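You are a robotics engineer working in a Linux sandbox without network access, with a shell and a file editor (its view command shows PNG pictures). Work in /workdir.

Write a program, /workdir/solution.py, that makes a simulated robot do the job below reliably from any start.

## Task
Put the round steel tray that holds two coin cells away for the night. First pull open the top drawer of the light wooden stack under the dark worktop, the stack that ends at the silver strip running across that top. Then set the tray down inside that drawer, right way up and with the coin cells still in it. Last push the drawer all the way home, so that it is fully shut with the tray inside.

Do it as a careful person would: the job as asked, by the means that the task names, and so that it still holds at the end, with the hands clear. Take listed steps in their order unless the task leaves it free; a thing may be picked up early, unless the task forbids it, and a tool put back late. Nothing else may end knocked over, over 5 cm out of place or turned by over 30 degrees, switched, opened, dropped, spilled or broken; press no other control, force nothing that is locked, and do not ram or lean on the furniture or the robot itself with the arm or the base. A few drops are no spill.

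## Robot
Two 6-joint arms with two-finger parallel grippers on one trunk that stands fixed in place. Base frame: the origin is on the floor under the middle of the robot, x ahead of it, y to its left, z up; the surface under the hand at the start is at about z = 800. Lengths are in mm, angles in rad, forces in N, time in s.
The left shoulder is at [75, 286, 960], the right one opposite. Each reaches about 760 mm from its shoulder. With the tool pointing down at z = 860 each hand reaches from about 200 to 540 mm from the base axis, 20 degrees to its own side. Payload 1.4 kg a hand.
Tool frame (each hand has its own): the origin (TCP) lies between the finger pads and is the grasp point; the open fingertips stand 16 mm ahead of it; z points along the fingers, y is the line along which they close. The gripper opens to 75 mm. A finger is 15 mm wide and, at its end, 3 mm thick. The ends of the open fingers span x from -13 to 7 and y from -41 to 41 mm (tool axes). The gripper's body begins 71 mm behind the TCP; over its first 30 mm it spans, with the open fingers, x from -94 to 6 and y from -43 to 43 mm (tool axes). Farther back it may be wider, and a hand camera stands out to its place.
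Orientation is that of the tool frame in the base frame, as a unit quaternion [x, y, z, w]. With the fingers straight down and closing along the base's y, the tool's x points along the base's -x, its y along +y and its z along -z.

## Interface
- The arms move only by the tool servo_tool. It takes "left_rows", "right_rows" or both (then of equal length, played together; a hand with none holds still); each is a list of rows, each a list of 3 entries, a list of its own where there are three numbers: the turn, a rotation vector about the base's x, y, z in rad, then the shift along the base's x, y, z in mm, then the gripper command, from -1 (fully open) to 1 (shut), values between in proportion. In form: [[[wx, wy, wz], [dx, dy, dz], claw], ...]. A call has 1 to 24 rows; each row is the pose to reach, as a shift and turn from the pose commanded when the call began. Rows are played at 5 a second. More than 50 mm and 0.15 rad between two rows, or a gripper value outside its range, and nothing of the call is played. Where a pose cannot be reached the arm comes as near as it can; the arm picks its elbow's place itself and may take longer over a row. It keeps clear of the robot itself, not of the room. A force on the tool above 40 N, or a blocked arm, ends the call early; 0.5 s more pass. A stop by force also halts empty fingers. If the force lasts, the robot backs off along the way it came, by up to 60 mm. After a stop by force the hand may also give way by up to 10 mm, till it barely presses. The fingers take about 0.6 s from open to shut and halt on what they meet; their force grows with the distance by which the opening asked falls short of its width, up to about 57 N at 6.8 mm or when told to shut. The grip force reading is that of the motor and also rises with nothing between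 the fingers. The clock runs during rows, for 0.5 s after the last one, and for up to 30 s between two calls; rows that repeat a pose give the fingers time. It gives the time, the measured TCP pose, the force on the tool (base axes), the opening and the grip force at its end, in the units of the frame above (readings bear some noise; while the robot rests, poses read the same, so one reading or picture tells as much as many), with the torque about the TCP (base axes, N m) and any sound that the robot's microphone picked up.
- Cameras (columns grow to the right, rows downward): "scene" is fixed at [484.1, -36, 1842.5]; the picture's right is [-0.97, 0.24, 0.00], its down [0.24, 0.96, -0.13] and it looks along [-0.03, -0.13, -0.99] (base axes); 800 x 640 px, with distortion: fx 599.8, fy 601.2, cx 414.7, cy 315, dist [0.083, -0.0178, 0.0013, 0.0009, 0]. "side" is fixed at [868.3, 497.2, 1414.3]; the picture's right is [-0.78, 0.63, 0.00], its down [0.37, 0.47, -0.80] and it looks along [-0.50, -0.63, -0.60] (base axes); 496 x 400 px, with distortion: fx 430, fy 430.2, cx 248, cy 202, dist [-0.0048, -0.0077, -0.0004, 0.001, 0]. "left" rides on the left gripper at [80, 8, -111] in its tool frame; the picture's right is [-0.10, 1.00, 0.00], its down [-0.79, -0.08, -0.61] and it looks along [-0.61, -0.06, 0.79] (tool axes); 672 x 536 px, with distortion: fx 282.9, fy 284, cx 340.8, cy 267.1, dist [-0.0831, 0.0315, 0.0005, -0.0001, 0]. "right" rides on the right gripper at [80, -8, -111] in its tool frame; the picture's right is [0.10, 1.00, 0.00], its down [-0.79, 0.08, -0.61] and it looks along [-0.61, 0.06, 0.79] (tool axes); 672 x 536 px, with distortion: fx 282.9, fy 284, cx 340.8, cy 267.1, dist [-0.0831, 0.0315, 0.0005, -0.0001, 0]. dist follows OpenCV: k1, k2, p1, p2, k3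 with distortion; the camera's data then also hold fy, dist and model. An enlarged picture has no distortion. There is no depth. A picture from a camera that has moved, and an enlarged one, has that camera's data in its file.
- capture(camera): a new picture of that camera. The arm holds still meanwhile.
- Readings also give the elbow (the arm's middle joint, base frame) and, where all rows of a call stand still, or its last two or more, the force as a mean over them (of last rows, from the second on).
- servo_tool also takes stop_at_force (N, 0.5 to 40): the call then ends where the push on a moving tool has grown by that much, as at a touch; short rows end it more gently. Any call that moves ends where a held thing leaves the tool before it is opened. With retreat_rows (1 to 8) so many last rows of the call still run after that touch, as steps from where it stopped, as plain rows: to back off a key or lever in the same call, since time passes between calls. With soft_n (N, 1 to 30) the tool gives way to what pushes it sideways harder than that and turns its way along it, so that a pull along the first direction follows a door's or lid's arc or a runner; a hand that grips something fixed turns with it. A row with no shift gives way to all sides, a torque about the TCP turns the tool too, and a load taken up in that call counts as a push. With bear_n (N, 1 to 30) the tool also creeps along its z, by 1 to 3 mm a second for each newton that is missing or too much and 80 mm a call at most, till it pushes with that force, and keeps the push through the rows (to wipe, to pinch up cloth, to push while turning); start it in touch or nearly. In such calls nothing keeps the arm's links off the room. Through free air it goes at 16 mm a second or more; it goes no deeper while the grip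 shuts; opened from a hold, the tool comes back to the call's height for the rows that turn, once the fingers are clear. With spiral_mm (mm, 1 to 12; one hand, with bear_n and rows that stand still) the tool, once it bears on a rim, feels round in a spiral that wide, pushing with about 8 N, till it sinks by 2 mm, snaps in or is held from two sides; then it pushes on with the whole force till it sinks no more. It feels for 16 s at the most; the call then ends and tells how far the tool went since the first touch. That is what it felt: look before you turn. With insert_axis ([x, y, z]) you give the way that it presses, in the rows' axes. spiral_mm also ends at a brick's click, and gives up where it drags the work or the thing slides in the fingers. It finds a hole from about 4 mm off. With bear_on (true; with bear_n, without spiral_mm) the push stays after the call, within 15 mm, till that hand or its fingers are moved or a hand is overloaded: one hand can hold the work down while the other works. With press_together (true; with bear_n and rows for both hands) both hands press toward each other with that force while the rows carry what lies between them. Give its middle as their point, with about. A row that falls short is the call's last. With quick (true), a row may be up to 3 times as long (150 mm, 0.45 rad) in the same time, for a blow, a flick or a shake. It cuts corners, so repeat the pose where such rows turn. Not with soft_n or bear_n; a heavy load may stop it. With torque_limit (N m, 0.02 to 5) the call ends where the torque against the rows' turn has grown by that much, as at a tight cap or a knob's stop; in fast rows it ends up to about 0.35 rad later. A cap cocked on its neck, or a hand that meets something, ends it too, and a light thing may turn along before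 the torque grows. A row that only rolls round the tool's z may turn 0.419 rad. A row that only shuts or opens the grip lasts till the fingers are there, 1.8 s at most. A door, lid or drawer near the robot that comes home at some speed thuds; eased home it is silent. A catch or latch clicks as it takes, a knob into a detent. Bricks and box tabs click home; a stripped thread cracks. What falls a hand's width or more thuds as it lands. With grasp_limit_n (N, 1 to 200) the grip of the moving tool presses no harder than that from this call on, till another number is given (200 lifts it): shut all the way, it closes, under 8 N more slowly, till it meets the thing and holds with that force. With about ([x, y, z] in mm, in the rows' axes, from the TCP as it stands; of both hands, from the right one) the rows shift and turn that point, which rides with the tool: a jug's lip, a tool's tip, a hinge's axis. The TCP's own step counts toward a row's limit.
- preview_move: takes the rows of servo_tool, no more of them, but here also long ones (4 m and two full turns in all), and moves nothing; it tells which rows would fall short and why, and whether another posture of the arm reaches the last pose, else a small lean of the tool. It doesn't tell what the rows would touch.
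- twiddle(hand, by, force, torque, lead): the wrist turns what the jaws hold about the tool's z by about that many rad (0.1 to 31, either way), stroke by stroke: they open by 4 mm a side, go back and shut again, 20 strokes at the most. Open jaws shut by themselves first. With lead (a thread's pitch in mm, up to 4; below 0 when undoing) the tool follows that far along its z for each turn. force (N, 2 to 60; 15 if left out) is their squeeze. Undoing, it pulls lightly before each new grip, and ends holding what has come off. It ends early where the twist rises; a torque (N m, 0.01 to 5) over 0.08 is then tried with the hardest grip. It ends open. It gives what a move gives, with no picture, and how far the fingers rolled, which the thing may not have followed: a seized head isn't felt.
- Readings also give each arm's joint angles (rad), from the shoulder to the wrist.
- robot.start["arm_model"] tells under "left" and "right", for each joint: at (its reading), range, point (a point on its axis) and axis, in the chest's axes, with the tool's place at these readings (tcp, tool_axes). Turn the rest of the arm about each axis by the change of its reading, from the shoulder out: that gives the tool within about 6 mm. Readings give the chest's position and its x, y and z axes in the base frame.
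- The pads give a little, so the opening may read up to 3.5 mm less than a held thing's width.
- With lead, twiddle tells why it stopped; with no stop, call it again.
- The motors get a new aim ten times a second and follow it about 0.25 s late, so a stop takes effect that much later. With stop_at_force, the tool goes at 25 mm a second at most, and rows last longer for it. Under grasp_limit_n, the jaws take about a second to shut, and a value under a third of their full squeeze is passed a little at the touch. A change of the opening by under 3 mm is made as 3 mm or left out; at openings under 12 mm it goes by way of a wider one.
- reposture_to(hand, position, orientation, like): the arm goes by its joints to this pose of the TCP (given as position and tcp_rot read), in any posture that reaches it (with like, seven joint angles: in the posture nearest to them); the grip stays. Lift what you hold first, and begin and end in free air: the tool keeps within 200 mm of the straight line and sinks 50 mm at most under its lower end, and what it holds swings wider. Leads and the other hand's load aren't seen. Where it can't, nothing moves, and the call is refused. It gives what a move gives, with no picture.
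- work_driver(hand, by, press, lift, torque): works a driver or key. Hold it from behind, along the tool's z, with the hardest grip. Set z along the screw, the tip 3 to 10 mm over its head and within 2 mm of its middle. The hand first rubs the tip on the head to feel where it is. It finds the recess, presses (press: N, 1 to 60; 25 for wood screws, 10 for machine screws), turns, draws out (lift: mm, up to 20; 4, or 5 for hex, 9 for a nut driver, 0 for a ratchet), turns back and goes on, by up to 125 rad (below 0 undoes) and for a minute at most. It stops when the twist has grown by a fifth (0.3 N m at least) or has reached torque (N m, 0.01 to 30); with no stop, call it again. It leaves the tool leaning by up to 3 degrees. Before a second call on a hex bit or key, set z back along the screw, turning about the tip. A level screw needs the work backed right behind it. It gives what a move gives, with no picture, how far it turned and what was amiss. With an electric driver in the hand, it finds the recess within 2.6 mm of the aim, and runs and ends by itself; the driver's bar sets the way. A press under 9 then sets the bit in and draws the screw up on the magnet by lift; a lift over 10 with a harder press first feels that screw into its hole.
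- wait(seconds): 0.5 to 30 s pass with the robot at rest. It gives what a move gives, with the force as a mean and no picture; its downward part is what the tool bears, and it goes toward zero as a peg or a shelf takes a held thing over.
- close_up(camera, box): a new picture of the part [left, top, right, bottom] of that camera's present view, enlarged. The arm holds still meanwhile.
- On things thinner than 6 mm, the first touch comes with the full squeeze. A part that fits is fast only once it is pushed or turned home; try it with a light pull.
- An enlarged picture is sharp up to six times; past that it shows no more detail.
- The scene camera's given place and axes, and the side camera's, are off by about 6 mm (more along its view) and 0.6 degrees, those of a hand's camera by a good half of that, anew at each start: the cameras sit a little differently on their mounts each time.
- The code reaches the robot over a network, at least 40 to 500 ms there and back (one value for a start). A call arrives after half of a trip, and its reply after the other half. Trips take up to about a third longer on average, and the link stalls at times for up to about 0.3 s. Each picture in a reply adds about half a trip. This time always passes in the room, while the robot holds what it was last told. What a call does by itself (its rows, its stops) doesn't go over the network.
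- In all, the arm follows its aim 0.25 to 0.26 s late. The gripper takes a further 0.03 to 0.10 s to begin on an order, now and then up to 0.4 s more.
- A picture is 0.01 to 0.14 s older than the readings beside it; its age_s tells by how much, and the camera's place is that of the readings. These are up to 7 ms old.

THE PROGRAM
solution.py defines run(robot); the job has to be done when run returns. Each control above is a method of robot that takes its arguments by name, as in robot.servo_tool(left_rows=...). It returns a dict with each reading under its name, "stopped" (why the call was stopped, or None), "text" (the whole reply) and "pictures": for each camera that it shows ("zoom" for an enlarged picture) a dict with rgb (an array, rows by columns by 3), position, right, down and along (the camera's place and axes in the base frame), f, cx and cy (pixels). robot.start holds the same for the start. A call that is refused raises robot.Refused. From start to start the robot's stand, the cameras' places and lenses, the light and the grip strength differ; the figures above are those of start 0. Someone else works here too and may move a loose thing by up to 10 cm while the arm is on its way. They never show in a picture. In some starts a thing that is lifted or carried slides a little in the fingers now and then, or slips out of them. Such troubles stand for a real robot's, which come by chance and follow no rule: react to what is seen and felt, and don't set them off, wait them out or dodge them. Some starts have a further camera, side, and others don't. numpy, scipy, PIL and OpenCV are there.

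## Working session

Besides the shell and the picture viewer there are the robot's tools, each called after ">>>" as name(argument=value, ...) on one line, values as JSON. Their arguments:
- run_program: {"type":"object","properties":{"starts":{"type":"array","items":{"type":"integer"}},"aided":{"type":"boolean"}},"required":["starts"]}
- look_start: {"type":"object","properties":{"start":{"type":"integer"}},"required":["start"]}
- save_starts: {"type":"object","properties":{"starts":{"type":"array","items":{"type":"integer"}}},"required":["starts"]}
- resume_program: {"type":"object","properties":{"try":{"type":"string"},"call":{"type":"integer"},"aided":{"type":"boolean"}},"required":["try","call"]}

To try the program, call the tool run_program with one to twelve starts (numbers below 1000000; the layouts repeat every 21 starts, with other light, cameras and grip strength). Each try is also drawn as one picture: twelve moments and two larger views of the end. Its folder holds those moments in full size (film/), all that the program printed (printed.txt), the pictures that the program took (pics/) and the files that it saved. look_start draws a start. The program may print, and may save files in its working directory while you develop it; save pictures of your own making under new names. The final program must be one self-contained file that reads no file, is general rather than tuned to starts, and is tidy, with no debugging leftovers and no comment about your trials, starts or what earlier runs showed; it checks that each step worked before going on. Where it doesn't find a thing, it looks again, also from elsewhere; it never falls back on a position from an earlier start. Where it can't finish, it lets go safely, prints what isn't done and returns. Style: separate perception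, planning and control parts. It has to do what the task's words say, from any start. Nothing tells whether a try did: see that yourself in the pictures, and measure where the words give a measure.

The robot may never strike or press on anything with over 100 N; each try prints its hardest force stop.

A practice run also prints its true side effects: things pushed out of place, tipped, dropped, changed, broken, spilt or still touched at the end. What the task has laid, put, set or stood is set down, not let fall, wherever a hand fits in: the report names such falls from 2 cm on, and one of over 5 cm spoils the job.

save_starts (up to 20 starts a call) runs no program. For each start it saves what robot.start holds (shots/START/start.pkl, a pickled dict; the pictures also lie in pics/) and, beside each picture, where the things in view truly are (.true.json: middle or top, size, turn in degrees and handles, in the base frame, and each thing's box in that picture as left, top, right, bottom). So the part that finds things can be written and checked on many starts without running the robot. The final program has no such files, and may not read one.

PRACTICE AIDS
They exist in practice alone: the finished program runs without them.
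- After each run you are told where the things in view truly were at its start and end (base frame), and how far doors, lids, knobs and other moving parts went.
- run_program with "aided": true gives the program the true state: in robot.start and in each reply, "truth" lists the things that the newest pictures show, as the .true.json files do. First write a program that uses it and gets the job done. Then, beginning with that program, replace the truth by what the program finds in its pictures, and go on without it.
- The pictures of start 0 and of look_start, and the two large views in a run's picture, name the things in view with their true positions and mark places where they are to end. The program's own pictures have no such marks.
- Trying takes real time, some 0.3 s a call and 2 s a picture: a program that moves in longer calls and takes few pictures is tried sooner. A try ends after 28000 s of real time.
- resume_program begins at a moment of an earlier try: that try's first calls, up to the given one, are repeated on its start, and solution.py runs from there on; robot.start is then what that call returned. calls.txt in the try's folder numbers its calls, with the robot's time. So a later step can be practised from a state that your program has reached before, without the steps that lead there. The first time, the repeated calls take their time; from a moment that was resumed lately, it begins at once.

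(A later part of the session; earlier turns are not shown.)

```bash
cd /workdir; cat src/k_lip.py src/k_tray.py src/k_plan.py; ls runs | tail -20
```

```text
def find_lip(view, bench, right):
    """Out and height of the lower edge of the shut drawer's lip at right, from a hand's camera level with
    it, or None. The top edge of the worktop lies a known way above it, which gives the distance."""
    heights, rights = np.arange(680, 880, 0.5), np.arange(-200, 201, 1.5)
    tones, seen = view.sample(grid(bench.origin, UP, heights, bench.right, rights))
    kernel = np.repeat([-1 / 6, 0, 1 / 6], [6, 1, 6])[:, None]
    seen = cv2.erode(seen.astype(np.uint8), np.ones_like(kernel, np.uint8)) > 0
    greyer = -cv2.filter2D(tones[..., 1] + tones[..., 2], -1, kernel) * seen * (heights < 800)[:, None]
    good = greyer.max(0) > 0.15  # wood below, metal above
    line = fit_line(rights[good], heights[greyer.argmax(0)][good], 1.0)
    if line is None:
        return None
    above = heights[:, None] - np.polyval(line, rights)
    face = seen & (above > 0.55 * LIP_SPAN) & (above < 0.7 * LIP_SPAN)
    beyond = (np.linalg.norm(tones - np.median(tones[face], axis=0), axis=-1) > 0.4) & (above > 0.6 * LIP_SPAN)
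    spans = above[beyond.argmax(0), np.arange(len(rights))]  # up to where the dark face first ends
    in_view = (seen | (above < 0) | (above > spans)).all(0)
    spans = spans[in_view & (spans > 0.7 * LIP_SPAN) & (spans < 1.4 * LIP_SPAN)]
    if len(spans) < 20:
        return None
    scale = LIP_SPAN / np.percentile(spans, 30)
    camera_out, camera_right, camera_z = bench.locate(view.position)
    z = np.polyval(line, camera_right + (right - camera_right) / scale)
    DBG.append((line,len(spans),np.percentile(spans,[10,30,50,70,90])))
    return camera_out * (1 - scale), camera_z + (z - camera_z) * scale


Tray = namedtuple("Tray", "centre normal")  # of the rim


def match_circles(view, bench, outs, rights, z, radii, cell):
    """Points of a level plane, and for each how well the edges between these radii run round it."""
    reach = int(1.5 * radii[1] / cell) + 2
    points = bench.plane(*(np.arange(low - reach * cell, high + reach * cell, cell) for low, high in (outs, rights)), z)
    tones, seen = view.sample(points)
    tones = cv2.GaussianBlur(tones, (0, 0), 0.7)
    seen = cv2.erode(seen.astype(np.uint8), np.ones((5, 5), np.uint8))
    slope = (cv2.Sobel(tones, -1, 1, 0) + 1j * cv2.Sobel(tones, -1, 0, 1)) / 8
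    edges = seen * (slope ** 2).sum(-1) / ((np.abs(slope) ** 2).sum(-1) + 0.04 ** 2)  # as doubled angles
    offsets = np.arange(-reach, reach + 1) * cell
    spokes = offsets[None] + 1j * offsets[:, None]

    def ring(low, high):
        inside = (np.abs(spokes) >= low) & (np.abs(spokes) <= high)
        return inside / inside.sum()

    def gather(image, kernel):
        return cv2.filter2D(image.astype(np.float32), -1, kernel.astype(np.float32))

    radial, around = ring(*radii) * np.exp(2j * np.angle(spokes)), ring(1.18 * radii[1], 1.43 * radii[1])
    score = gather(edges.real, radial.real) + gather(edges.imag, radial.imag) - 0.5 * gather(np.abs(edges), around)
    score /= np.maximum(gather(seen, np.abs(radial)), 0.7)
    return points[reach:-reach, reach:-reach], score[reach:-reach, reach:-reach]


def find_tray(view, bench, outs, rights, z):
    """How well the best circle of the tray's size matches at the height z, and the Tray that it would be."""
    points, score = match_circles(view, bench, outs, rights, z, (TRAY_RADIUS - 7, TRAY_RADIUS + 2), 2.0)
    best = np.unravel_index(score.argmax(), score.shape)
    return score[best], Tray(points[best], UP)


def count_cells(view, bench, tray):
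    """How many coin cells show in the tray, up to two."""
    out, right, z = bench.locate(tray.centre - CELL_DEPTH * tray.normal)
    spread = TRAY_FOOT_RADIUS - CELL_RADIUS + 2
    points, score = match_circles(view, bench, (out - spread, out + spread), (right - spread, right + spread), z,
                                  (CELL_RADIUS - 1.2, CELL_RADIUS + 1.2), 1.0)
    score[np.linalg.norm(points - bench.at(out, right, z), axis=-1) > spread] = 0
    for count in range(2):
        best = np.unravel_index(score.argmax(), score.shape)
        DBG.append(score[best])
        if score[best] < 0.17:
            return count
        score[np.linalg.norm(points - points[best], axis=-1) < 1.6 * CELL_RADIUS] = 0
    return 2


def fit_rim(view, guess, on_dark):
    """The tray's rim in space from its outline in a close picture, or None if it is not near the guess."""
    angles = np.linspace(0, 2 * np.pi, 180, endpoint=False)
    tray = guess
    for reach in (10, 6, 3):
        a = unit(np.cross(tray.normal, [0.0, 1.0, 0.0]))
        b = np.cross(tray.normal, a)
        spokes = np.outer(np.cos(angles), a) + np.outer(np.sin(angles), b)
        radii = TRAY_RADIUS + np.arange(reach + 3, -reach - 3, -0.3)
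        tones, seen = view.sample(tray.centre + radii[None, :, None] * spokes[:, None])
        light = uniform_filter1d(np.log(np.exp(tones[..., 0]) + 25), 5, axis=0, mode="wrap")
        rise = light[:, 7:-3] - light[:, 3:-7]
        edge = rise - 0.4 * (light[:, 3:-7] - light[:, :-10])
        edge = np.tanh((np.maximum(edge, 0) if on_dark else np.abs(edge)) / 0.1)
        outside = np.maximum.accumulate(np.pad(edge, ((0, 0), (6, 0)))[:, :-6], axis=1)
        merit = edge - outside + 0.05 * np.abs(rise)
        wall = spokes * np.cos(np.radians(TRAY_FLARE + 8)) - tray.normal * np.sin(np.radians(TRAY_FLARE + 8))
        wall_shows = (wall * (view.position - tray.centre - TRAY_RADIUS * spokes)).sum(1) > 0
        seen = seen.all(1) & (on_dark | ~wall_shows)
        usable = seen & (merit.max(1) > 0.25)
        if usable.sum() < 50:
            return None
        outline = tray.centre + radii[5:-5][merit.argmax(1), None] * spokes  # the outermost edge on each spoke
        rays = outline[usable] - view.position

        def moved(x):
            return Tray(tray.centre + x[:3], unit(tray.normal + x[3] * a + x[4] * b))

        def misses(x):
            centre, normal = moved(x)
            hits = view.position + rays * ((centre - view.position) @ normal / (rays @ normal))[:, None]
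            return np.append(np.linalg.norm(hits - centre, axis=1) - TRAY_RADIUS, 4 * (normal - guess.normal))

        fit = least_squares(misses, np.zeros(5), loss="cauchy", f_scale=reach / 8, x_scale=[1, 1, 1, 0.02, 0.02])
        tray = moved(fit.x)
    on_rim = np.abs(fit.fun[:-3]) < 1.0
    DBG.append((on_rim.sum(),seen.sum(),outline[usable]))
    return tray if on_rim.sum() > max(50, 0.6 * seen.sum()) else None


def find_free_place(view, bench, out, limits):
    """The right, within limits, with most room on the drawer's floor at out; None if the tray fits nowhere."""
    cell = 2.0
    outs, rights = np.arange(out - 100, out + 100, cell), np.arange(-INNER_HALF_WIDTH, INNER_HALF_WIDTH + 1, cell)
    tones, seen = view.sample(bench.plane(outs, rights, FLOOR_Z))
    if seen.mean() < 0.7:
        return None
    tones = cv2.GaussianBlur(tones, (0, 0), 1.0)
    slope = np.hypot(*(np.linalg.norm(cv2.Sobel(tones, -1, dx, 1 - dx) / 8, axis=-1) for dx in (0, 1)))
    tint = np.linalg.norm((tones - np.median(tones[seen], axis=0))[..., 1:], axis=-1)
    taken = (seen & ((slope > 0.045) | (tint > 0.3))).astype(np.uint8)
    _, labels, stats, _ = cv2.connectedComponentsWithStats(taken)
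    taken[stats[labels, cv2.CC_STAT_AREA] < 12] = 0
    taken[:, [0, -1]] = 1
    # Distances along the drawer count more, since only the place across it is free to choose.
    stretched = cv2.resize(1 - taken, None, fx=1, fy=1.5, interpolation=cv2.INTER_NEAREST)
    room = cell * cv2.distanceTransform(stretched, cv2.DIST_L2, 5)[len(stretched) // 2]
    room[(rights < limits[0]) | (rights > limits[1])] = 0
    DBG.append((tones,taken,seen,room)); note('room',room.max(),rights[room.argmax()])
    return rights[room.argmax()] if room.max() > TRAY_FOOT_RADIUS + 5 else None


# ---------------------------------------------------------------- planning

Spot = namedtuple("Spot", "side right way")  # on the lip; way is 1 if it lies right of the arm, else -1
Strokes = namedtuple("Strokes", "merit near ajar far")  # the orientation up to ajar, and from there on
HELD_RIM = np.array([5.0, 50.5, 1.0])  # the TCP from the rim's centre: along the rim, toward it, and down
HAND_TO_WALL = 112.0  # the room that the leaning hand needs beside the TCP in the drawer


def park_pose(side):
    p = np.array([230.0, 480.0 * SIGN[side], 1000.0])
    return p, tool_axes(p - arm_base(side), 0)


def lookout_pose(side, inward):
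    heading = turned([1.0, 0, 0], -SIGN[side] * inward)
    return arm_base(side) + 380 * heading + 80 * UP, tool_axes(heading, 30)


def front_axes(bench, spot, yaw=10, pitch=-8.0):
    """Fingers toward the drawer's front, one above the other."""
    return tool_axes(turned(-bench.out, -spot.way * yaw), 90 + pitch, 90 * spot.way)


def lower_tip(R, gap):
    """The lower fingertip in tool axes."""
    return np.array([0.0, -np.sign(R[2, 1]) * gap / 2, TIP_AHEAD])


def front_room(bench, spot, R, nearest, farthest, z):
    """The least joint room with the fingertips between these distances in front of the shut drawer."""
    places = [bench.at(out, spot.right, z) - R @ lower_tip(R, LIP_HEIGHT) for out in np.linspace(nearest, farthest, 7)]
    if any((p + R @ WRIST_IN_TOOL)[0] < 220 for p in places):  # too near the trunk
        return -1.0
    return min(pose_room(spot.side, p, R) for p in places)


def plan_strokes(bench, spot, z=LIP_Z, droop=0.0):
    """Two strokes that open the drawer, as neither wrist nor elbow allows one orientation all the way.
    Their merit is the joints' room, up to what is enough, and then how level and square they are."""
    near, enough = front_axes(bench, spot, pitch=droop - 8), 0.08
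    near_room, ajar = max((min(front_room(bench, spot, near, -20, out + 20, z), enough), out)
                          for out in range(50, 131, 20))
    options = []
    for yaw, pitch in product(range(5, -21, -5), range(-4, -26, -2)):
        far = front_axes(bench, spot, yaw, pitch)
        room = min(front_room(bench, spot, far, ajar - 35, WIDE_OPEN + 20, z), enough)
        options.append(Strokes(min(room, near_room) + room + (pitch - 0.6 * abs(yaw)) / 1000, near, ajar, far))
    return max(options, key=lambda strokes: strokes.merit)


def choose_spot(bench):
    """The arm and the spot on the lip that allow the best pull, or None if the drawer is out of reach."""
    spots = [Spot(side, right, 1 if right > bench.locate(arm_base(side))[1] else -1)
             for side, right in product(SIGN, range(-150, 151, 30))]
    merit, spot = max((plan_strokes(bench, spot).merit, spot) for spot in spots)
    return spot if merit > -0.3 else None


def plan_push(bench, spot, nearest, farthest, z):
    """The most level orientation that leaves the joints ample room for pushing along this stretch."""
    choices = [front_axes(bench, spot, yaw, pitch) for pitch, yaw in product(range(-12, -34, -3), (5, -5, 15, -15))]
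    return max(choices, key=lambda R: min(front_room(bench, spot, R, nearest, farthest, z), 0.4))


def rim_grasp(tray, heading, tilt, roll):
    """The pose that pinches the tray's wall on the near side, with the tray lying toward heading."""
    R = tool_axes(heading, tilt, roll)
    inward = unit(heading - (heading @ tray.normal) * tray.normal)
    return tray.centre + HELD_RIM[0] * R[:, 0] - HELD_RIM[1] * inward - HELD_RIM[2] * tray.normal, R


def backed_off(pose, distance):
    return pose[0] - distance * pose[1][:, 2], pose[1]


def across_drawer(bench, side):
    """Heading across the drawer away from the arm, and the roll that has the camera on the bench's side."""
    heading = -np.sign(bench.locate(arm_base(side))[1]) * bench.right
    return heading, min((90, -90), key=lambda roll: tool_axes(heading, TRAY_FLARE, roll)[:, 0] @ bench.out)


def plan_grasp(bench, side, tray):
    """The rim grasp on the worktop with the least tilt that the arm reaches, or None."""
    roll = across_drawer(bench, side)[1]
    for tilt, swerve in product(np.arange(TRAY_FLARE, 59, 3), (0, 15, -15)):
        pose = rim_grasp(tray, turned(unit(flat(tray.centre - arm_base(side))), swerve), tilt, roll)
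        if all(pose_room(side, *backed_off(pose, distance)) > 0.03 for distance in (0, 60)):
            return pose
    return None


def levelled(bench, side, R):
    """The orientation, heading as R does, in which the held tray is level."""
    return tool_axes(flat(R[:, 2]), TRAY_FLARE, across_drawer(bench, side)[1])


def plan_place(bench, side, tray):
    """The rim grasp of a tray in the drawer, the hand lying along the drawer, or None."""
    heading, roll = across_drawer(bench, side)
    for swerve in (0, 8, -8, 16, -16, 24, -24):
        p, R = rim_grasp(tray, turned(heading, swerve), TRAY_FLARE, roll)
        if all(pose_room(side, p + rise * UP, R) > 0.08 for rise in (-10, 130, 260)):
            return p, R
    return None


def drawer_middle(opening):
    """The out at which the hand has the same room toward the drawer's front and the worktop."""
    return (opening - FRONT_THICKNESS) / 2 + 4


def place_limits(bench, side):
    """The rights between which the tray can be set down with the hand clear of the drawer's sides."""
    shift = HELD_RIM[1] * (across_drawer(bench, side)[0] @ bench.right)
    return np.clip(shift + np.array([-1, 1]) * (INNER_HALF_WIDTH - HAND_TO_WALL), -70, 70)


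def stowed_tray(bench, opening, right):
    return Tray(bench.at(drawer_middle(opening), right, FLOOR_Z + TRAY_HEIGHT), UP)


def is_level(tray):
    return tray.normal[2] > np.cos(np.radians(11))


def within_hand_room(bench, side, tray, opening):
    """Whether the hand fits into the drawer where this tray lies."""
    (out, right, _), (low, high) = bench.locate(tray.centre), place_limits(bench, side)
    return abs(out - drawer_middle(opening)) < 30 and low - 20 < right < high + 20


def choose_carrier(bench, tray, opening):
    """The nearest arm that reaches both the tray and the inside of the drawer, or None."""
    for side in sorted(SIGN, key=lambda s: np.linalg.norm(tray.centre - arm_base(s))):
        if plan_grasp(bench, side, tray) and plan_place(bench, side, stowed_tray(bench, opening, 0)):
            return side
    return None


021_start2
021_start3
021_start4
021_start5
022_start2
023_start0
023_start1
023_start12
023_start13
023_start2
023_start21
024_start13
025_start0
025_start1
025_start10
025_start12
025_start15
025_start17
025_start21
025_start7
```

>>> run_program(starts=[10,14,16,18,19,20], aided=true)

```text
start 10: the program ran to its end; ended at 191 s after 139 calls; force stops 0; side effects: none; picture: runs/026_start10/film.png
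truly, at the start (base frame, mm): left top drawer middle [720.0, 156.0, 635.0], slid to 0.0 (shut 0.0, open 360.0); steel parts dish middle [672.0, 177.0, 815.0], turned -45.0 degrees; 480 GB drive middle [498.0, 654.0, 805.0], turned -41.0 degrees; 8 GB memory module middle [417.0, 728.0, 803.0], turned -51.0 degrees; far left top drawer middle [390.0, 486.0, 635.0], slid to 0.0 (shut 0.0, open 360.0); antistatic pad middle [523.0, 679.0, 801.0], turned -45.0 degrees; used 120 GB drive middle [587.0, 580.0, 805.0], turned 41.0 degrees; laptop battery pack middle [557.0, 741.0, 811.0], turned -43.0 degrees
truly, at the end (base frame, mm): left top drawer middle [720.0, 156.0, 635.0], slid to -0.0 (shut 0.0, open 360.0); steel parts dish middle [759.0, 120.0, 605.0], turned -74.0 degrees; 8 GB memory module middle [417.0, 728.0, 803.0], turned -51.0 degrees; 480 GB drive middle [498.0, 654.0, 805.0], turned -41.0 degrees; far left top drawer middle [390.0, 486.0, 635.0], slid to 0.0 (shut 0.0, open 360.0); antistatic pad middle [523.0, 679.0, 801.0], turned -45.0 degrees; used 120 GB drive middle [587.0, 580.0, 805.0], turned 41.0 degrees
truly, parts that move: left top drawer slides from 0 (shut) to 360 (open) mm: 0 at the start, 0 to 341.7 on the way, -0 at the end; far left top drawer slides from 0 (shut) to 360 (open) mm: 0 at the start, 0 to 0 on the way, 0 at the end; left second drawer slides from 0 (shut) to 360 (open) mm: 0 at the start, 0 to 0 on the way, 0 at the end
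    ! right 89.1  | ["right hand out of reach, approached as far as the arm can: row 1 (row 1: the arm can't take that pose from this posture; short by 0.0 mm and 0.105 rad)"]

start 14: the program ran to its end; ended at 183 s after 140 calls; force stops 0; side effects: none; picture: runs/026_start14/film.png
truly, at the start (base frame, mm): left top drawer middle [720.0, 156.0, 635.0], slid to 0.0 (shut 0.0, open 360.0); steel parts dish middle [672.0, 177.0, 815.0], turned -45.0 degrees; 480 GB drive middle [498.0, 654.0, 805.0], turned -41.0 degrees; 8 GB memory module middle [417.0, 728.0, 803.0], turned -51.0 degrees; far left top drawer middle [390.0, 486.0, 635.0], slid to 0.0 (shut 0.0, open 360.0); antistatic pad middle [523.0, 679.0, 801.0], turned -45.0 degrees; used 120 GB drive middle [587.0, 580.0, 805.0], turned 41.0 degrees; laptop battery pack middle [557.0, 741.0, 811.0], turned -43.0 degrees
truly, at the end (base frame, mm): left top drawer middle [720.0, 156.0, 635.0], slid to -0.0 (shut 0.0, open 360.0); steel parts dish middle [743.0, 161.0, 605.0], turned -81.0 degrees; far left top drawer middle [390.0, 486.0, 635.0], slid to 0.0 (shut 0.0, open 360.0); antistatic pad middle [523.0, 679.0, 801.0], turned -45.0 degrees; used 120 GB drive middle [587.0, 580.0, 805.0], turned 41.0 degrees
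truly, parts that move: left top drawer slides from 0 (shut) to 360 (open) mm: 0 at the start, 0 to 335.8 on the way, -0 at the end; far left top drawer slides from 0 (shut) to 360 (open) mm: 0 at the start, 0 to 0 on the way, 0 at the end; left second drawer slides from 0 (shut) to 360 (open) mm: 0 at the start, 0 to 0 on the way, 0 at the end

start 16: the program ran to its end; ended at 197 s after 155 calls; force stops 0; side effects: none; picture: runs/026_start16/film.png
truly, at the start (base frame, mm): left top drawer middle [720.0, 156.0, 635.0], slid to 0.0 (shut 0.0, open 360.0); steel parts dish middle [672.0, 177.0, 815.0], turned -45.0 degrees; coin cell middle [661.0, 187.0, 816.0], turned -45.0 degrees; coin cell middle [682.0, 166.0, 816.0], turned -45.0 degrees
truly, at the end (base frame, mm): left top drawer middle [720.0, 156.0, 635.0], slid to -0.0 (shut 0.0, open 360.0); steel parts dish middle [746.0, 168.0, 605.0], turned -81.0 degrees; 8 GB memory module middle [417.0, 728.0, 803.0], turned -51.0 degrees; 480 GB drive middle [499.0, 654.0, 805.0], turned -41.0 degrees; far left top drawer middle [391.0, 485.0, 635.0], slid to 0.0 (shut 0.0, open 360.0); antistatic pad middle [523.0, 679.0, 801.0], turned -45.0 degrees; used 120 GB drive middle [587.0, 580.0, 805.0], turned 41.0 degrees
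truly, parts that move: left top drawer slides from 0 (shut) to 360 (open) mm: 0 at the start, 0 to 342.5 on the way, -0 at the end; far left top drawer slides from 0 (shut) to 360 (open) mm: 0 at the start, 0 to 0 on the way, 0 at the end; left second drawer slides from 0 (shut) to 360 (open) mm: 0 at the start, 0 to 0 on the way, 0 at the end
    ! right 180.1  | ['heard: thud']

start 18: the program ran to its end; ended at 207 s after 148 calls; force stops 0; side effects: none; picture: runs/026_start18/film.png
truly, at the start (base frame, mm): left top drawer middle [651.0, -225.0, 635.0], slid to 0.0 (shut 0.0, open 360.0); steel parts dish middle [672.0, -177.0, 815.0], turned -135.0 degrees; coin cell middle [661.0, -187.0, 816.0], turned -135.0 degrees
truly, at the end (base frame, mm): left top drawer middle [651.0, -225.0, 635.0], slid to -0.0 (shut 0.0, open 360.0); steel parts dish middle [663.0, -259.0, 605.0], turned -102.0 degrees; cooling fan middle [335.0, -791.0, 814.0], turned to -0.0 degrees (shut 0.0, open 360.0); usb board middle [480.0, -727.0, 803.0], turned 84.0 degrees; clock battery middle [433.0, -806.0, 819.0], turned -130.0 degrees
truly, parts that move: left top drawer slides from 0 (shut) to 360 (open) mm: 0 at the start, 0 to 345.6 on the way, -0 at the end; cooling fan turns from 0 (shut) to 360 (open) degrees: -0 at the start, -0 to -0 on the way, -0 at the end; far left top drawer slides from 0 (shut) to 360 (open) mm: 0 at the start, 0 to 0 on the way, 0 at the end; left second drawer slides from 0 (shut) to 360 (open) mm: 0 at the start, 0 to 0 on the way, 0 at the end
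    ! left 190.0  | ['heard: thud']

start 19: the program ran to its end; ended at 276 s after 184 calls; force stops 0; side effects: none; picture: runs/026_start19/film.png
truly, at the start (base frame, mm): left top drawer middle [651.0, -225.0, 635.0], slid to 0.0 (shut 0.0, open 360.0); steel parts dish middle [672.0, -177.0, 815.0], turned -135.0 degrees; cooling fan middle [335.0, -791.0, 814.0], turned to -0.0 degrees (shut 0.0, open 360.0); usb board middle [480.0, -727.0, 803.0], turned 84.0 degrees; clock battery middle [433.0, -806.0, 819.0], turned -130.0 degrees; clock battery lead middle [425.0, -835.0, 818.0]
truly, at the end (base frame, mm): left top drawer middle [651.0, -225.0, 635.0], slid to -0.0 (shut 0.0, open 360.0); steel parts dish middle [648.0, -250.0, 605.0], turned -116.0 degrees; cooling fan middle [335.0, -791.0, 814.0], turned to -0.0 degrees (shut 0.0, open 360.0); usb board middle [480.0, -727.0, 803.0], turned 84.0 degrees; clock battery middle [433.0, -806.0, 819.0], turned -130.0 degrees
truly, parts that move: left top drawer slides from 0 (shut) to 360 (open) mm: 0 at the start, 0 to 344.3 on the way, -0 at the end; cooling fan turns from 0 (shut) to 360 (open) degrees: -0 at the start, -0 to -0 on the way, -0 at the end; far left top drawer slides from 0 (shut) to 360 (open) mm: 0 at the start, 0 to 0 on the way, 0 at the end; left second drawer slides from 0 (shut) to 360 (open) mm: 0 at the start, 0 to 0 on the way, 0 at the end
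    ! left 79.5  | ['left hand out of reach, approached as far as the arm can: row 2 (row 2: joint 4 at its end (1 is at the shoulder); short by 7.0 mm and 0.0 rad)']
    ! right 140.3 stopped in row 8 (right hand): the held thing left the tool; the commanded pose is now the | []
    ! left 258.0  | ['heard: thud']

start 20: the program ran to its end; ended at 249 s after 180 calls; force stops 0; side effects: none; picture: runs/026_start20/film.png
truly, at the start (base frame, mm): left top drawer middle [651.0, -225.0, 635.0], slid to 0.0 (shut 0.0, open 360.0); steel parts dish middle [672.0, -177.0, 815.0], turned -135.0 degrees; cooling fan middle [335.0, -791.0, 814.0], turned to -0.0 degrees (shut 0.0, open 360.0); usb board middle [480.0, -727.0, 803.0], turned 84.0 degrees; clock battery middle [434.0, -806.0, 819.0], turned -130.0 degrees; clock battery lead middle [425.0, -835.0, 818.0]; opened laptop middle [288.0, -897.0, 814.0], turned -130.0 degrees
truly, at the end (base frame, mm): left top drawer middle [651.0, -225.0, 635.0], slid to -0.0 (shut 0.0, open 360.0); steel parts dish middle [652.0, -249.0, 605.0], turned -125.0 degrees; cooling fan middle [335.0, -791.0, 814.0], turned to -0.0 degrees (shut 0.0, open 360.0); usb board middle [480.0, -727.0, 803.0], turned 84.0 degrees; clock battery middle [434.0, -806.0, 819.0], turned -130.0 degrees
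truly, parts that move: left top drawer slides from 0 (shut) to 360 (open) mm: 0 at the start, 0 to 341.4 on the way, -0 at the end; cooling fan turns from 0 (shut) to 360 (open) degrees: -0 at the start, -0 to -0 on the way, -0 at the end; far left top drawer slides from 0 (shut) to 360 (open) mm: 0 at the start, 0 to 0 on the way, 0 at the end; left second drawer slides from 0 (shut) to 360 (open) mm: 0 at the start, 0 to 0 on the way, 0 at the end
    ! right 123.8 stopped in row 5 (right hand): the held thing left the tool; the commanded pose is now the | []
    ! left 233.2  | ['heard: thud']
```

```bash
cd /workdir/runs; for s in 19 20; do echo == $s; grep -v "feel " 026_start$s/log.txt | cut -c1-220; done
```

```text
== 19
    # Spot(side='left', right=-150, way=-1) 0.14500000000000002 50
sight    14.6 aim [  58.3 -150.6  720.1] at [  60.  -151.5  717.6] F [-1.4 -0.3 -7.3] gap 74.9 q3 1.78 op 0 [0.0] []  
    # lip ((1.9400201311141205), (778.6664693526169))
sight    17.3 aim [  33.8 -149.6  746.3] at [  35.1 -149.5  742.4] F [-3.2 -2.8 -5.7] gap 74.9 q3 1.75 op 0 [0.0] []  
    # lip ((-3.819353504876839), (777.421983440121))
before   19.9 aim [  20.9 -150.1  769.3] at [  21.8 -150.5  765.2] F [-2.9 -1.9 -4.2] gap 74.9 q3 1.71 op 0 [0.0] []  
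face     30.9 aim [ -17.6 -149.6  766.9] at [ -10.7 -151.1  764.8] F [13.2  2.4  7.3] gap 74.9 q3 1.53 op 0 [-0.0] []  
clamp    39.6 aim [ -12.6 -151.8  776.8] at [  -9.6 -153.   771.2] F [-1.5 -0.6 -1.6] gap 53.1 q3 1.54 op 0 [-0.0] []  
level    41.6 aim [ -10.6 -153.   771.2] at [  -6.6 -151.7  769.8] F [10.3  4.1  9.6] gap 50.2 q3 1.50 op 0 [-0.0] []  
draw     43.8 aim [  -4.4 -153.   771.2] at [ -12.2 -155.   772. ] F [-19.2  -5.   -8.1] gap 50.2 q3 1.52 op 0 [0.3] []  
draw     45.4 aim [   1.6 -153.   771.2] at [ -11.  -155.5  771.5] F [-22.3  -4.8  -8. ] gap 50.2 q3 1.54 op 0 [1.2] []  
draw     46.7 aim [   5.6 -153.   771.2] at [  -8.9 -155.5  771.5] F [-24.   -5.   -8.7] gap 50.2 q3 1.56 op 0 [3.0] []  
draw     47.9 aim [   8.6 -153.   771.2] at [  -6.4 -155.7  771.3] F [-22.1  -3.8  -6.1] gap 50.2 q3 1.57 op 0 [5.3] []  
draw     49.1 aim [  11.6 -153.   771.2] at [  -4.  -155.8  771.8] F [-25.7  -5.1  -9.3] gap 50.5 q3 1.59 op 0 [7.7] []  
draw     50.3 aim [  14.6 -153.   771.2] at [  -2.1 -156.   771.9] F [-25.2  -4.2  -8. ] gap 50.2 q3 1.60 op 0 [9.5] []  
draw     51.5 aim [  17.6 -153.   771.2] at [   1.1 -155.7  771.8] F [-24.5  -3.5  -8.5] gap 50.2 q3 1.62 op 0 [12.2] []  
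eased    56.3 aim [  35.2 -155.4  760.2] at [  34.9 -155.4  759.8] F [-3.7 -1.6 -3.9] gap 74.9 q3 1.74 op 11 [10.8] []  
before   58.7 aim [  23.5 -150.   758.8] at [  24.5 -149.9  757.9] F [3.4 1.3 4.1] gap 39.9 q3 1.65 op 11 [10.8] []  
in       68.7 aim [  -1.5 -149.   758.1] at [   2.2 -150.1  757.6] F [10.   1.9  6.1] gap 39.9 q3 1.54 op 11 [10.8] []  
pinch    72.8 aim [   2.3 -150.2  768.6] at [   3.4 -150.9  772.6] F [-1.1 -1.1 -0.1] gap 18.2 q3 1.55 op 11 [10.8] []  
pull     74.5 aim [  29.2 -150.9  772.6] at [  30.6 -153.6  772.1] F [-6.9 -2.3 -2.4] gap 18.2 q3 1.68 op 38 [36.4] []  
pull     75.7 aim [  42.8 -153.6  772.1] at [  42.6 -153.6  771.3] F [-7.4 -2.1 -0.2] gap 18.2 q3 1.73 op 50 [48.0] []  
    ! left 79.5  | ['left hand out of reach, approached as far as the arm can: row 2 (row 2: joint 4 at its end (1 is at the shoulder); short by 7.0 mm and 0.0 rad)']
let go   79.5 aim [  47.6 -152.4  768.7] at [  47.6 -152.4  768.7] F [-2.3  0.9 -4.1] gap 44.2 q3 1.76 op 50 [48.0] []  
before   84.4 aim [  61.  -146.7  750.8] at [  63.2 -149.6  755.5] F [-0.8 -0.6 -3.5] gap 40.3 q3 1.80 op 50 [48.0] []  
in       89.5 aim [  31.  -146.3  746.8] at [  31.5 -148.7  756.1] F [2.1 0.  1.6] gap 40.3 q3 1.66 op 50 [48.0] []  
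pinch    93.7 aim [  29.3 -148.6  766.5] at [  30.7 -151.2  768.7] F [-2.2 -1.1  0.3] gap 22.4 q3 1.67 op 50 [48.2] []  
pull     95.7 aim [  75.6 -151.2  768.7] at [  78.8 -152.4  767.5] F [-6.2 -0.4 -1.2] gap 22.4 q3 1.87 op 86 [94.9] []  
pull     98.3 aim [ 141.7 -152.4  767.5] at [ 144.2 -152.7  766.1] F [-7.7 -1.5 -5.1] gap 22.4 q3 2.12 op 151 [159.7] []  
pull    101.1 aim [ 214.2 -152.7  766.1] at [ 217.8 -153.   763.8] F [-4.5  0.7 -2.3] gap 22.4 q3 2.33 op 225 [231.9] []  
pull    103.9 aim [ 287.8 -153.   763.8] at [ 291.  -153.4  760.9] F [-6.1  1.1 -2.8] gap 22.1 q3 2.49 op 298 [303.2] []  
pull    105.9 aim [ 332.8 -153.4  760.9] at [ 333.3 -154.   759.3] F [-4.8  1.7 -4.7] gap 21.8 q3 2.56 op 341 [344.2] []  
let go  110.1 aim [ 358.2 -153.9  759.5] at [ 356.8 -156.6  770.4] F [-1.4  0.4 -3.7] gap 43.9 q3 2.58 op 341 [344.2] []  
    # candidate [-158.  -42.  830.] 0.5287336
    # room 82.0 19.0
    # sight [-168.  -48.  830.] 0.5838671 (([-167. ,  -46.5,  834. ]), (1.7152286386158477))
sight   121.8 aim [-103.4   49.8  968.1] at [-102.7   49.7  966.1] F [ 2.9  5.6 -2.3] gap 39.9 q3 1.17 op 341 [344.2] [([-164, -49, 815], 0)]  
    # sight [-167.   -46.5  834. ] 0.64679414 (([-167.2,  -48.2,  833.1]), (1.3123173635976224))
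sight   125.0 aim [-131.2   14.3  892.2] at [-129.6   16.2  889. ] F [ 1.8  3.8 -1.1] gap 39.9 q3 1.09 op 341 [344.2] [([-164, -49, 815], 0)]  
    # sight [-167.2  -48.2  833.1] 0.62512356 (([-167.4,  -48.5,  833. ]), (1.3105319042569787))
sight   127.7 aim [-136.5    5.4  867.1] at [-135.2    7.5  863.9] F [2.3 6.4 0.3] gap 39.9 q3 1.06 op 341 [344.2] [([-164, -49, 815], 0)]  
at rim  130.7 aim [-143.5   -3.8  831.6] at [-142.1   -3.8  830.4] F [4.2 7.1 0.9] gap 39.9 q3 1.04 op 341 [344.2] [([-164, -49, 815], 0)]  
closed  134.0 aim [-143.5   -3.8  831.6] at [-142.4   -9.1  833.8] F [3.5 4.  0.6] gap 4.3 q3 1.03 op 341 [344.2] [([-168, -51, 817], 3)]  
lift    136.0 aim [-142.4   -9.1  868.8] at [-140.9   -8.5  862.1] F [ 1.1  2.2 -4.1] gap 4.3 q3 0.91 op 341 [344.2] [([-167, -49, 842], 3)]  
    # held (([ 8.9, -0.2,  1. ]), ([ 1.9, -1.1,  0.5]))
    ! right 140.3 stopped in row 8 (right hand): the held thing left the tool; the commanded pose is now the | []
down    140.3 aim [-15.7  12.3 885.5] at [-15.7  12.3 885.5] F [-0.5  0.5 -0.1] gap 0.0 q3 1.64 op 341 [344.2] [([-70, -16, 815], 0)] stopped in row 8 (right hand): the held thing left the tool; the commanded pose is now
    # held None
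unload  141.8 aim [-15.7  12.3 883.5] at [-15.5  11.6 883.5] F [-1.6 -3.5  0.9] gap 0.0 q3 1.64 op 341 [344.2] [([-70, -16, 815], 0)]  
open    143.3 aim [-15.7  12.3 883.5] at [-16.   11.8 883.2] F [0.1 1.5 1. ] gap 32.0 q3 1.64 op 341 [344.2] [([-70, -16, 815], 0)]  
away    144.7 aim [-11.6  24.6 910. ] at [-11.4  25.4 910.3] F [-2.7 -6.9 -0.1] gap 32.0 q3 1.66 op 341 [344.2] [([-70, -16, 815], 0)]  
over    151.9 aim [147.   70.9 953.5] at [146.6  73.2 952.1] F [ 0.2 -4.5 -0.2] gap 32.0 q3 1.83 op 341 [344.2] [([-70, -16, 815], 0)]  
    # sight [199.8 -91.  623. ] 0.278956 None
sight   156.8 aim [146.8  69.5 722. ] at [148.2  70.1 721.5] F [0.1 3.  4.2] gap 32.0 q3 2.18 op 341 [344.2] [([-70, -16, 815], 0)]  
    # sight [ 41.8 127.  623. ] 0.2723039 None
sight   159.1 aim [146.8  69.5 772. ] at [147.   70.  773.5] F [-0.1 -0.7 -2.5] gap 32.0 q3 2.17 op 341 [344.2] [([-70, -16, 815], 0)]  
    # sight [  97.8 -109.   623. ] 0.30014583 None
sight   161.4 aim [146.8  69.5 832. ] at [147.   70.7 832. ] F [ 0.4  2.3 -2.1] gap 32.0 q3 2.12 op 341 [344.2] [([-70, -16, 815], 0)]  
    # candidate [-62. -10. 830.] 0.521014
    # sight [-74. -16. 830.] 0.55106956 (([-73.1, -14.1, 834.1]), (1.8382517673840026))
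sight   176.8 aim [-18.5  87.5 968.1] at [-18.2  85.9 968. ] F [-0.4  3.1 -0.7] gap 39.9 q3 1.62 op 341 [344.2] [([-70, -16, 815], 0)]  
    # sight [-75.1 -14.1 834.1] 0.5976554 (([-74.9, -14.7, 832.8]), (1.369602705728973))
sight   180.0 aim [-44.7  51.  890.9] at [-43.8  52.3 888.4] F [ 1.2 -0.2 -0.1] gap 39.9 q3 1.62 op 341 [344.2] [([-70, -16, 815], 0)]  
    # sight [-74.9 -16.7 832.8] 0.5597123 (([-74.9, -15.5, 833.3]), (1.3405395122776176))
sight   183.6 aim [-50.   45.7 863.1] at [-49.4  46.2 863. ] F [ 0.4  1.2 -1.8] gap 39.9 q3 1.64 op 341 [344.2] [([-70, -16, 815], 0)]  
at rim  188.7 aim [-55.5  32.5 833.2] at [-55.1  33.6 830.7] F [ 2.3  3.5 -0.2] gap 39.9 q3 1.61 op 341 [344.2] [([-70, -16, 815], 0)]  
closed  191.6 aim [-55.5  32.5 833.2] at [-55.7  26.3 833.5] F [2.5 2.7 0.6] gap 4.3 q3 1.60 op 341 [344.2] [([-77, -17, 817], 4)]  
lift    193.4 aim [-55.7  26.3 868.5] at [-54.1  27.1 867.4] F [ 0.4  1.6 -5.8] gap 4.3 q3 1.51 op 341 [344.2] [([-77, -14, 847], 4)]  
    # held (([9.8, 0.2, 0.2]), ([ 2.1, -1.2,  0.5]))
over    199.1 aim [147.2  72.1 864.1] at [146.3  70.7 866.7] F [-0.7 -4.  -2.9] gap 4.3 q3 2.06 op 341 [344.2] [([147, 24, 847], 3)]  
down    203.9 aim [146.8  69.5 647.3] at [147.6  69.  648.8] F [0.2 3.7 1.6] gap 4.3 q3 2.12 op 341 [344.2] [([146, 23, 630], 3)]  
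    # held (([9.4, 0.9, 1.7]), ([ 3. ,  0.2, -0. ]))
rest    212.4 aim [147.   70.9 615.3] at [147.   65.8 623.4] F [0.6 2.5 4.5] gap 4.3 q3 2.08 op 341 [344.2] [([145, 20, 606], 2)]  
unload  213.6 aim [147.   65.8 621.4] at [147.1  65.5 623.9] F [1.2 1.9 0. ] gap 4.3 q3 2.06 op 341 [344.2] [([145, 20, 606], 2)]  
open    215.2 aim [147.   65.8 621.4] at [147.1  65.5 623.8] F [ 0.3  1.6 -1.4] gap 32.3 q3 2.06 op 341 [344.3] [([145, 20, 605], 0)]  
away    216.8 aim [147.1  76.8 651.6] at [147.2  78.6 651.3] F [-1.1 -2.9 -5.9] gap 32.3 q3 2.16 op 341 [344.3] [([145, 20, 605], 0)]  
    # sight [141.8  15.  623.3] 0.57181776 (([139.8,  16. , 625. ]), (0.5053023224831119))
sight   219.6 aim [146.8  69.5 722.3] at [145.3  69.6 722.9] F [-0.6  0.2 -3.6] gap 32.3 q3 2.18 op 341 [344.3] [([145, 20, 605], 0)]  
    # cells 2 [np.float32(0.4729757), np.float32(0.40073532)]
prepush 236.9 aim [ 350.2 -149.   719.1] at [ 350.  -151.2  727.2] F [1.1 0.4 3.5] gap 0.0 q3 2.41 op 341 [344.3] []  
push    246.1 aim [  12.  -150.   727.3] at [   9.8 -149.5  742.5] F [8.1 1.9 5.1] gap 0.0 q3 1.39 op 341 [24.9] []  
    ! left 258.0  | ['heard: thud']
home    260.5 aim [ -18.  -149.4  726. ] at [ -15.8 -149.2  742.9] F [14.7  4.4  7. ] gap 0.0 q3 1.22 op 341 [-0.0] []  
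push    262.1 aim [ -13.7 -149.7  742.2] at [ -13.  -152.4  751. ] F [-4.  -3.5 -4.4] gap 0.0 q3 1.27 op 341 [-0.0] []  
home    265.7 aim [ -21.2 -149.9  742.6] at [ -16.4 -152.   750.5] F [14.4  3.7  6.1] gap 0.0 q3 1.25 op 341 [-0.0] []  
== 20
    # Spot(side='left', right=-150, way=-1) 0.14400000000000002 70
sight    13.7 aim [  58.1 -150.9  721.4] at [  58.8 -151.6  717.8] F [ 0.1  0.4 -2.7] gap 75.0 q3 1.76 op 0 [0.0] []  
    # lip ((-0.5200824062116415), (759.9839866102012))
sight    16.7 aim [  33. -150.  726.] at [  36.3 -149.   720.4] F [-1.6 -0.6 -5.7] gap 75.0 q3 1.66 op 0 [0.0] []  
    # lip ((1.0254978335341276), (760.3881838787356))
before   19.8 aim [  20.8 -149.7  751. ] at [  20.4 -149.4  750.3] F [-1.6 -1.6  0.9] gap 75.0 q3 1.66 op 0 [0.0] []  
face     28.0 aim [ -10.7 -148.8  752.1] at [  -6.5 -149.7  750.3] F [7.3 0.3 3. ] gap 75.0 q3 1.51 op 0 [-0.0] []  
clamp    36.2 aim [  -8.4 -150.1  762.2] at [  -5.8 -150.5  757.1] F [-2.6 -1.3 -3.2] gap 52.2 q3 1.52 op 0 [-0.0] []  
level    38.2 aim [  -6.8 -150.5  757.1] at [  -5.  -150.6  755.8] F [4.  1.6 4.2] gap 49.8 q3 1.48 op 0 [-0.0] []  
draw     40.5 aim [  -2.2 -150.5  757.1] at [ -11.5 -154.   757.2] F [-20.9  -4.2  -9.6] gap 49.8 q3 1.51 op 0 [1.0] []  
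draw     41.8 aim [   3.8 -150.5  757.1] at [  -8.3 -154.5  756.9] F [-23.2  -5.2  -9.1] gap 50.1 q3 1.54 op 0 [3.9] []  
draw     42.9 aim [   7.8 -150.5  757.1] at [  -5.4 -154.4  756.9] F [-24.1  -5.4  -9.4] gap 50.1 q3 1.56 op 0 [6.5] []  
draw     44.0 aim [  10.8 -150.5  757.1] at [  -2.1 -154.3  756.9] F [-22.9  -4.6  -8.9] gap 50.1 q3 1.58 op 0 [9.5] []  
draw     45.0 aim [  13.8 -150.5  757.1] at [   0.3 -154.2  756.6] F [-23.8  -3.7  -8.1] gap 50.1 q3 1.59 op 0 [11.8] []  
eased    49.4 aim [  35.  -152.7  744.9] at [  35.6 -152.5  743.3] F [-2.3 -1.8 -4.9] gap 74.7 q3 1.73 op 11 [10.8] []  
before   53.9 aim [  19.7 -151.1  751.3] at [  20.9 -150.8  747.8] F [ 3.  -0.3  0.2] gap 39.6 q3 1.63 op 11 [10.8] []  
in       61.9 aim [  -2.8 -151.6  749. ] at [   1.4 -150.9  747.6] F [10.2  3.2  6.6] gap 39.9 q3 1.52 op 11 [10.8] []  
pinch    65.5 aim [   1.1 -151.1  758.6] at [   2.3 -151.8  757.4] F [-2.2 -2.  -0.2] gap 18.0 q3 1.53 op 11 [10.8] []  
pull     67.0 aim [  27.7 -151.8  757.4] at [  29.  -154.7  756.5] F [-6.2 -1.3  0.4] gap 18.0 q3 1.66 op 36 [35.8] []  
pull     68.1 aim [  42.8 -154.7  756.5] at [  43.5 -155.2  756.3] F [-4.7  0.5 -0.2] gap 18.0 q3 1.72 op 51 [50.0] []  
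let go   72.0 aim [  68.5 -154.8  756.2] at [  66.4 -157.1  756.1] F [-2.5  0.7 -4.5] gap 43.8 q3 1.81 op 51 [50.0] []  
before   74.4 aim [  62.7 -150.   745.3] at [  62.1 -151.5  746.3] F [4.5 2.  5.7] gap 39.9 q3 1.77 op 51 [50.0] []  
in       78.8 aim [  32.7 -150.8  748.3] at [  34.3 -150.7  746.5] F [4.5 2.7 2.8] gap 39.9 q3 1.64 op 51 [50.0] []  
pinch    82.5 aim [  31.3 -150.7  757. ] at [  33.6 -150.6  755.2] F [2.  1.7 0.9] gap 22.5 q3 1.65 op 51 [49.3] []  
pull     84.3 aim [  78.9 -150.6  755.2] at [  78.1 -153.3  754.8] F [-8.1 -1.1 -0.2] gap 22.2 q3 1.85 op 85 [92.2] []  
pull     86.6 aim [ 140.7 -153.3  754.8] at [ 139.2 -153.8  754. ] F [-6.4  0.9 -0.6] gap 22.2 q3 2.08 op 146 [152.8] []  
pull     89.1 aim [ 209.2 -153.8  754. ] at [ 207.9 -154.1  752.7] F [-5.9  1.7 -0.9] gap 22.2 q3 2.29 op 215 [220.5] []  
pull     91.6 aim [ 277.9 -154.1  752.7] at [ 276.1 -154.5  751.6] F [-4.9  0.8 -0.1] gap 21.9 q3 2.46 op 283 [287.4] []  
pull     93.7 aim [ 332.8 -154.5  751.6] at [ 331.7 -153.6  750.9] F [-4.7  0.7 -0.2] gap 21.9 q3 2.55 op 339 [341.3] []  
let go   97.5 aim [ 356.7 -153.5  750.8] at [ 357.2 -153.3  750.2] F [-1.4 -0.3 -1.7] gap 43.8 q3 2.58 op 339 [341.3] []  
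    # candidate [-156.  -42.  830.] 0.51118684
    # room 81.968994 19.0
    # sight [-158.  -48.  830.] 0.5507036 (([-157.5,  -43.1,  839.9]), (1.148401366900195))
sight   108.3 aim [-99.9  48.9 968.1] at [-100.2   48.9  965.8] F [ 3.1  5.8 -1.1] gap 39.9 q3 1.15 op 339 [341.3] [([-156, -49, 815], 0)]  
    # sight [-159.5  -43.1  839.9] 0.67138994 (([-160.2,  -44.5,  837.2]), (0.9030674498008718))
sight   112.0 aim [-121.4   17.8  896.5] at [-121.1   20.2  894.8] F [ 4.7  6.8 -0.9] gap 39.9 q3 1.10 op 339 [341.3] [([-156, -49, 815], 0)]  
    # sight [-160.2  -44.5  837.2] 0.6351295 (([-160.4,  -45.1,  837.1]), (0.6574249741254159))
sight   113.4 aim [-128.2   10.7  867.9] at [-127.8   10.7  866.9] F [ 5.3 10.9 -0.9] gap 39.9 q3 1.10 op 339 [341.3] [([-156, -49, 815], 0)]  
at rim  116.1 aim [-135.9   -0.7  835.7] at [-135.1    0.8  834.5] F [4.9 8.  0.9] gap 39.9 q3 1.05 op 339 [341.3] [([-156, -49, 815], 0)]  
closed  118.8 aim [-135.9   -0.7  835.7] at [-134.9   -4.8  836.2] F [3.  4.1 0.6] gap 3.9 q3 1.05 op 339 [341.3] [([-164, -48, 816], 1)]  
lift    120.5 aim [-134.9   -4.8  871.2] at [-133.2   -3.7  863. ] F [ 3.   5.8 -4.9] gap 3.9 q3 0.93 op 339 [341.3] [([-162, -44, 839], 3)]  
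    # held (([10.5, -1.7,  1. ]), ([ 0.8, -1.1,  0.4]))
    ! right 123.8 stopped in row 5 (right hand): the held thing left the tool; the commanded pose is now the | []
down    123.8 aim [-68.4   3.2 891. ] at [-68.4   3.2 891. ] F [-0.1  0.9 -1. ] gap 0.0 q3 1.42 op 339 [341.3] [([-115, -25, 815], 0)] stopped in row 5 (right hand): the held thing left the tool; the commanded pose is no
    # held None
unload  125.0 aim [-68.4   3.2 889. ] at [-68.6   3.3 888.8] F [1.9 5.5 0.6] gap 0.0 q3 1.42 op 339 [341.3] [([-115, -25, 815], 0)]  
open    126.5 aim [-68.4   3.2 889. ] at [-68.1   3.  888.6] F [0.1 2.3 1.2] gap 32.1 q3 1.42 op 339 [341.3] [([-115, -25, 815], 0)]  
away    127.8 aim [-61.9  15.2 915.3] at [-61.9  16.2 912.5] F [-1.6 -1.7 -1.8] gap 32.1 q3 1.44 op 339 [341.3] [([-115, -25, 815], 0)]  
over    134.8 aim [146.9  70.4 960. ] at [146.4  71.4 959. ] F [-1.6 -5.2  0.5] gap 32.1 q3 1.82 op 339 [341.3] [([-115, -25, 815], 0)]  
    # sight [198.9 -91.  627.1] 0.2679556 None
sight   139.6 aim [145.9  69.5 726.1] at [146.3  70.3 725.6] F [-0.2  3.7  2.5] gap 32.1 q3 2.19 op 339 [341.3] [([-115, -25, 815], 0)]  
    # sight [ 54.9 131.  627.1] 0.31018612 None
sight   141.6 aim [145.9  69.5 776.1] at [146.8  69.3 775.8] F [-0.1 -3.6 -3.1] gap 32.1 q3 2.18 op 339 [341.3] [([-115, -25, 815], 0)]  
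    # sight [ 52.9 133.  627.1] 0.30462375 None
sight   144.4 aim [145.6  67.2 837. ] at [146.4  70.4 836.2] F [0.  0.4 1.2] gap 32.1 q3 2.12 op 339 [341.3] [([-115, -25, 815], 0)]  
    # candidate [-116.  -22.  830.] 0.5364831
    # sight [-118.  -22.  830.] 0.57019264 (([-118.1,  -18.9,  839.6]), (1.064929127291141))
sight   159.1 aim [-63.3  70.9 968.1] at [-63.5  69.8 968.1] F [-1.2 -0.3  1.5] gap 39.9 q3 1.40 op 339 [341.3] [([-115, -25, 815], 0)]  
    # sight [-120.1  -18.9  839.6] 0.6879157 (([-120.3,  -20.3,  836.9]), (0.8258359290819547))
sight   161.9 aim [-86.9  45.  897.3] at [-83.5  46.4 893.2] F [ 3.4  4.6 -0.7] gap 39.9 q3 1.42 op 339 [341.3] [([-115, -25, 815], 0)]  
    # sight [-120.3  -20.3  836.9] 0.6536155 (([-120.9,  -20.4,  836.9]), (0.435320859926963))
sight   165.2 aim [-94.6  34.7 872.7] at [-93.2  33.2 874.6] F [ 0.3 -1.2  1.4] gap 39.9 q3 1.38 op 339 [341.3] [([-115, -25, 815], 0)]  
at rim  169.8 aim [-97.7  27.3 837. ] at [-96.8  27.7 835.2] F [3.8 5.1 0.5] gap 39.9 q3 1.41 op 339 [341.3] [([-115, -25, 815], 0)]  
closed  172.6 aim [-97.7  27.3 837. ] at [-98.1  21.3 837.6] F [0.6 1.4 0.4] gap 2.4 q3 1.40 op 339 [341.3] [([-122, -25, 816], 2)]  
lift    174.3 aim [-98.1  21.3 872.6] at [-96.5  21.3 871.7] F [ 0.1  0.4 -7.7] gap 2.4 q3 1.29 op 339 [341.3] [([-123, -22, 846], 3)]  
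    # held (([ 7.8, -0.4,  2.3]), ([-0.1, -2.8,  1.2]))
over    180.1 aim [146.4  72.2 868.6] at [146.   70.7 870.7] F [-0.5 -4.7 -4.5] gap 2.4 q3 2.07 op 339 [341.3] [([149, 19, 846], 2)]  
down    184.6 aim [145.9  69.5 650.9] at [146.3  70.2 650.4] F [0.4 3.  0.6] gap 2.4 q3 2.14 op 339 [341.3] [([149, 17, 625], 2)]  
    # held (([8.1, 1.3, 1.2]), ([-0.3, -2.2,  0.9]))
rest    192.0 aim [145.1  73.1 618.9] at [146.3  66.9 628. ] F [1.4 5.6 8.7] gap 2.4 q3 2.10 op 339 [341.3] [([149, 13, 605], 0)]  
unload  193.1 aim [146.3  66.9 626. ] at [147.5  66.5 628.5] F [-1.1  1.8 -1.7] gap 2.4 q3 2.09 op 339 [341.3] [([149, 13, 605], 0)]  
open    194.6 aim [146.3  66.9 626. ] at [147.9  65.9 628.4] F [ 0.9  0.4 -1. ] gap 32.4 q3 2.09 op 339 [341.3] [([149, 13, 605], 0)]  
away    196.1 aim [147.9  77.1 656.2] at [149.1  78.1 655.1] F [-2.3 -2.1 -6. ] gap 32.4 q3 2.18 op 339 [341.3] [([149, 13, 605], 0)]  
    # sight [142.9  15.  626.9] 0.55442894 (([141.7,  15.4, 629.1]), (0.5357114677261832))
sight   198.8 aim [145.9  69.5 725.9] at [147.5  69.5 726.6] F [ 0.9  0.7 -2.7] gap 32.4 q3 2.19 op 339 [341.3] [([149, 13, 605], 0)]  
    # cells 2 [np.float32(0.41541666), np.float32(0.32028395)]
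prepush 215.4 aim [ 352.6 -150.5  719.9] at [ 348.8 -148.8  718.9] F [-2.7  1.2 -4.9] gap 0.0 q3 2.44 op 339 [341.3] []  
push    224.6 aim [  12.  -150.   718.9] at [   4.5 -149.3  726.1] F [11.1  4.   6.8] gap 0.0 q3 1.34 op 339 [18.5] []  
    ! left 233.2  | ['heard: thud']
home    235.4 aim [ -13.  -150.4  717.7] at [ -14.2 -148.9  726.4] F [16.4  5.3  8.3] gap 0.0 q3 1.20 op 339 [-0.0] []  
push    236.5 aim [ -12.1 -149.4  726. ] at [ -13.1 -150.2  724.5] F [-6.  -4.8 -8.1] gap 0.0 q3 1.22 op 339 [-0.0] []  
home    239.8 aim [ -19.6 -150.4  726.3] at [ -14.7 -148.8  724. ] F [18.9  3.8  7.4] gap 0.0 q3 1.18 op 339 [-0.0] []  
```

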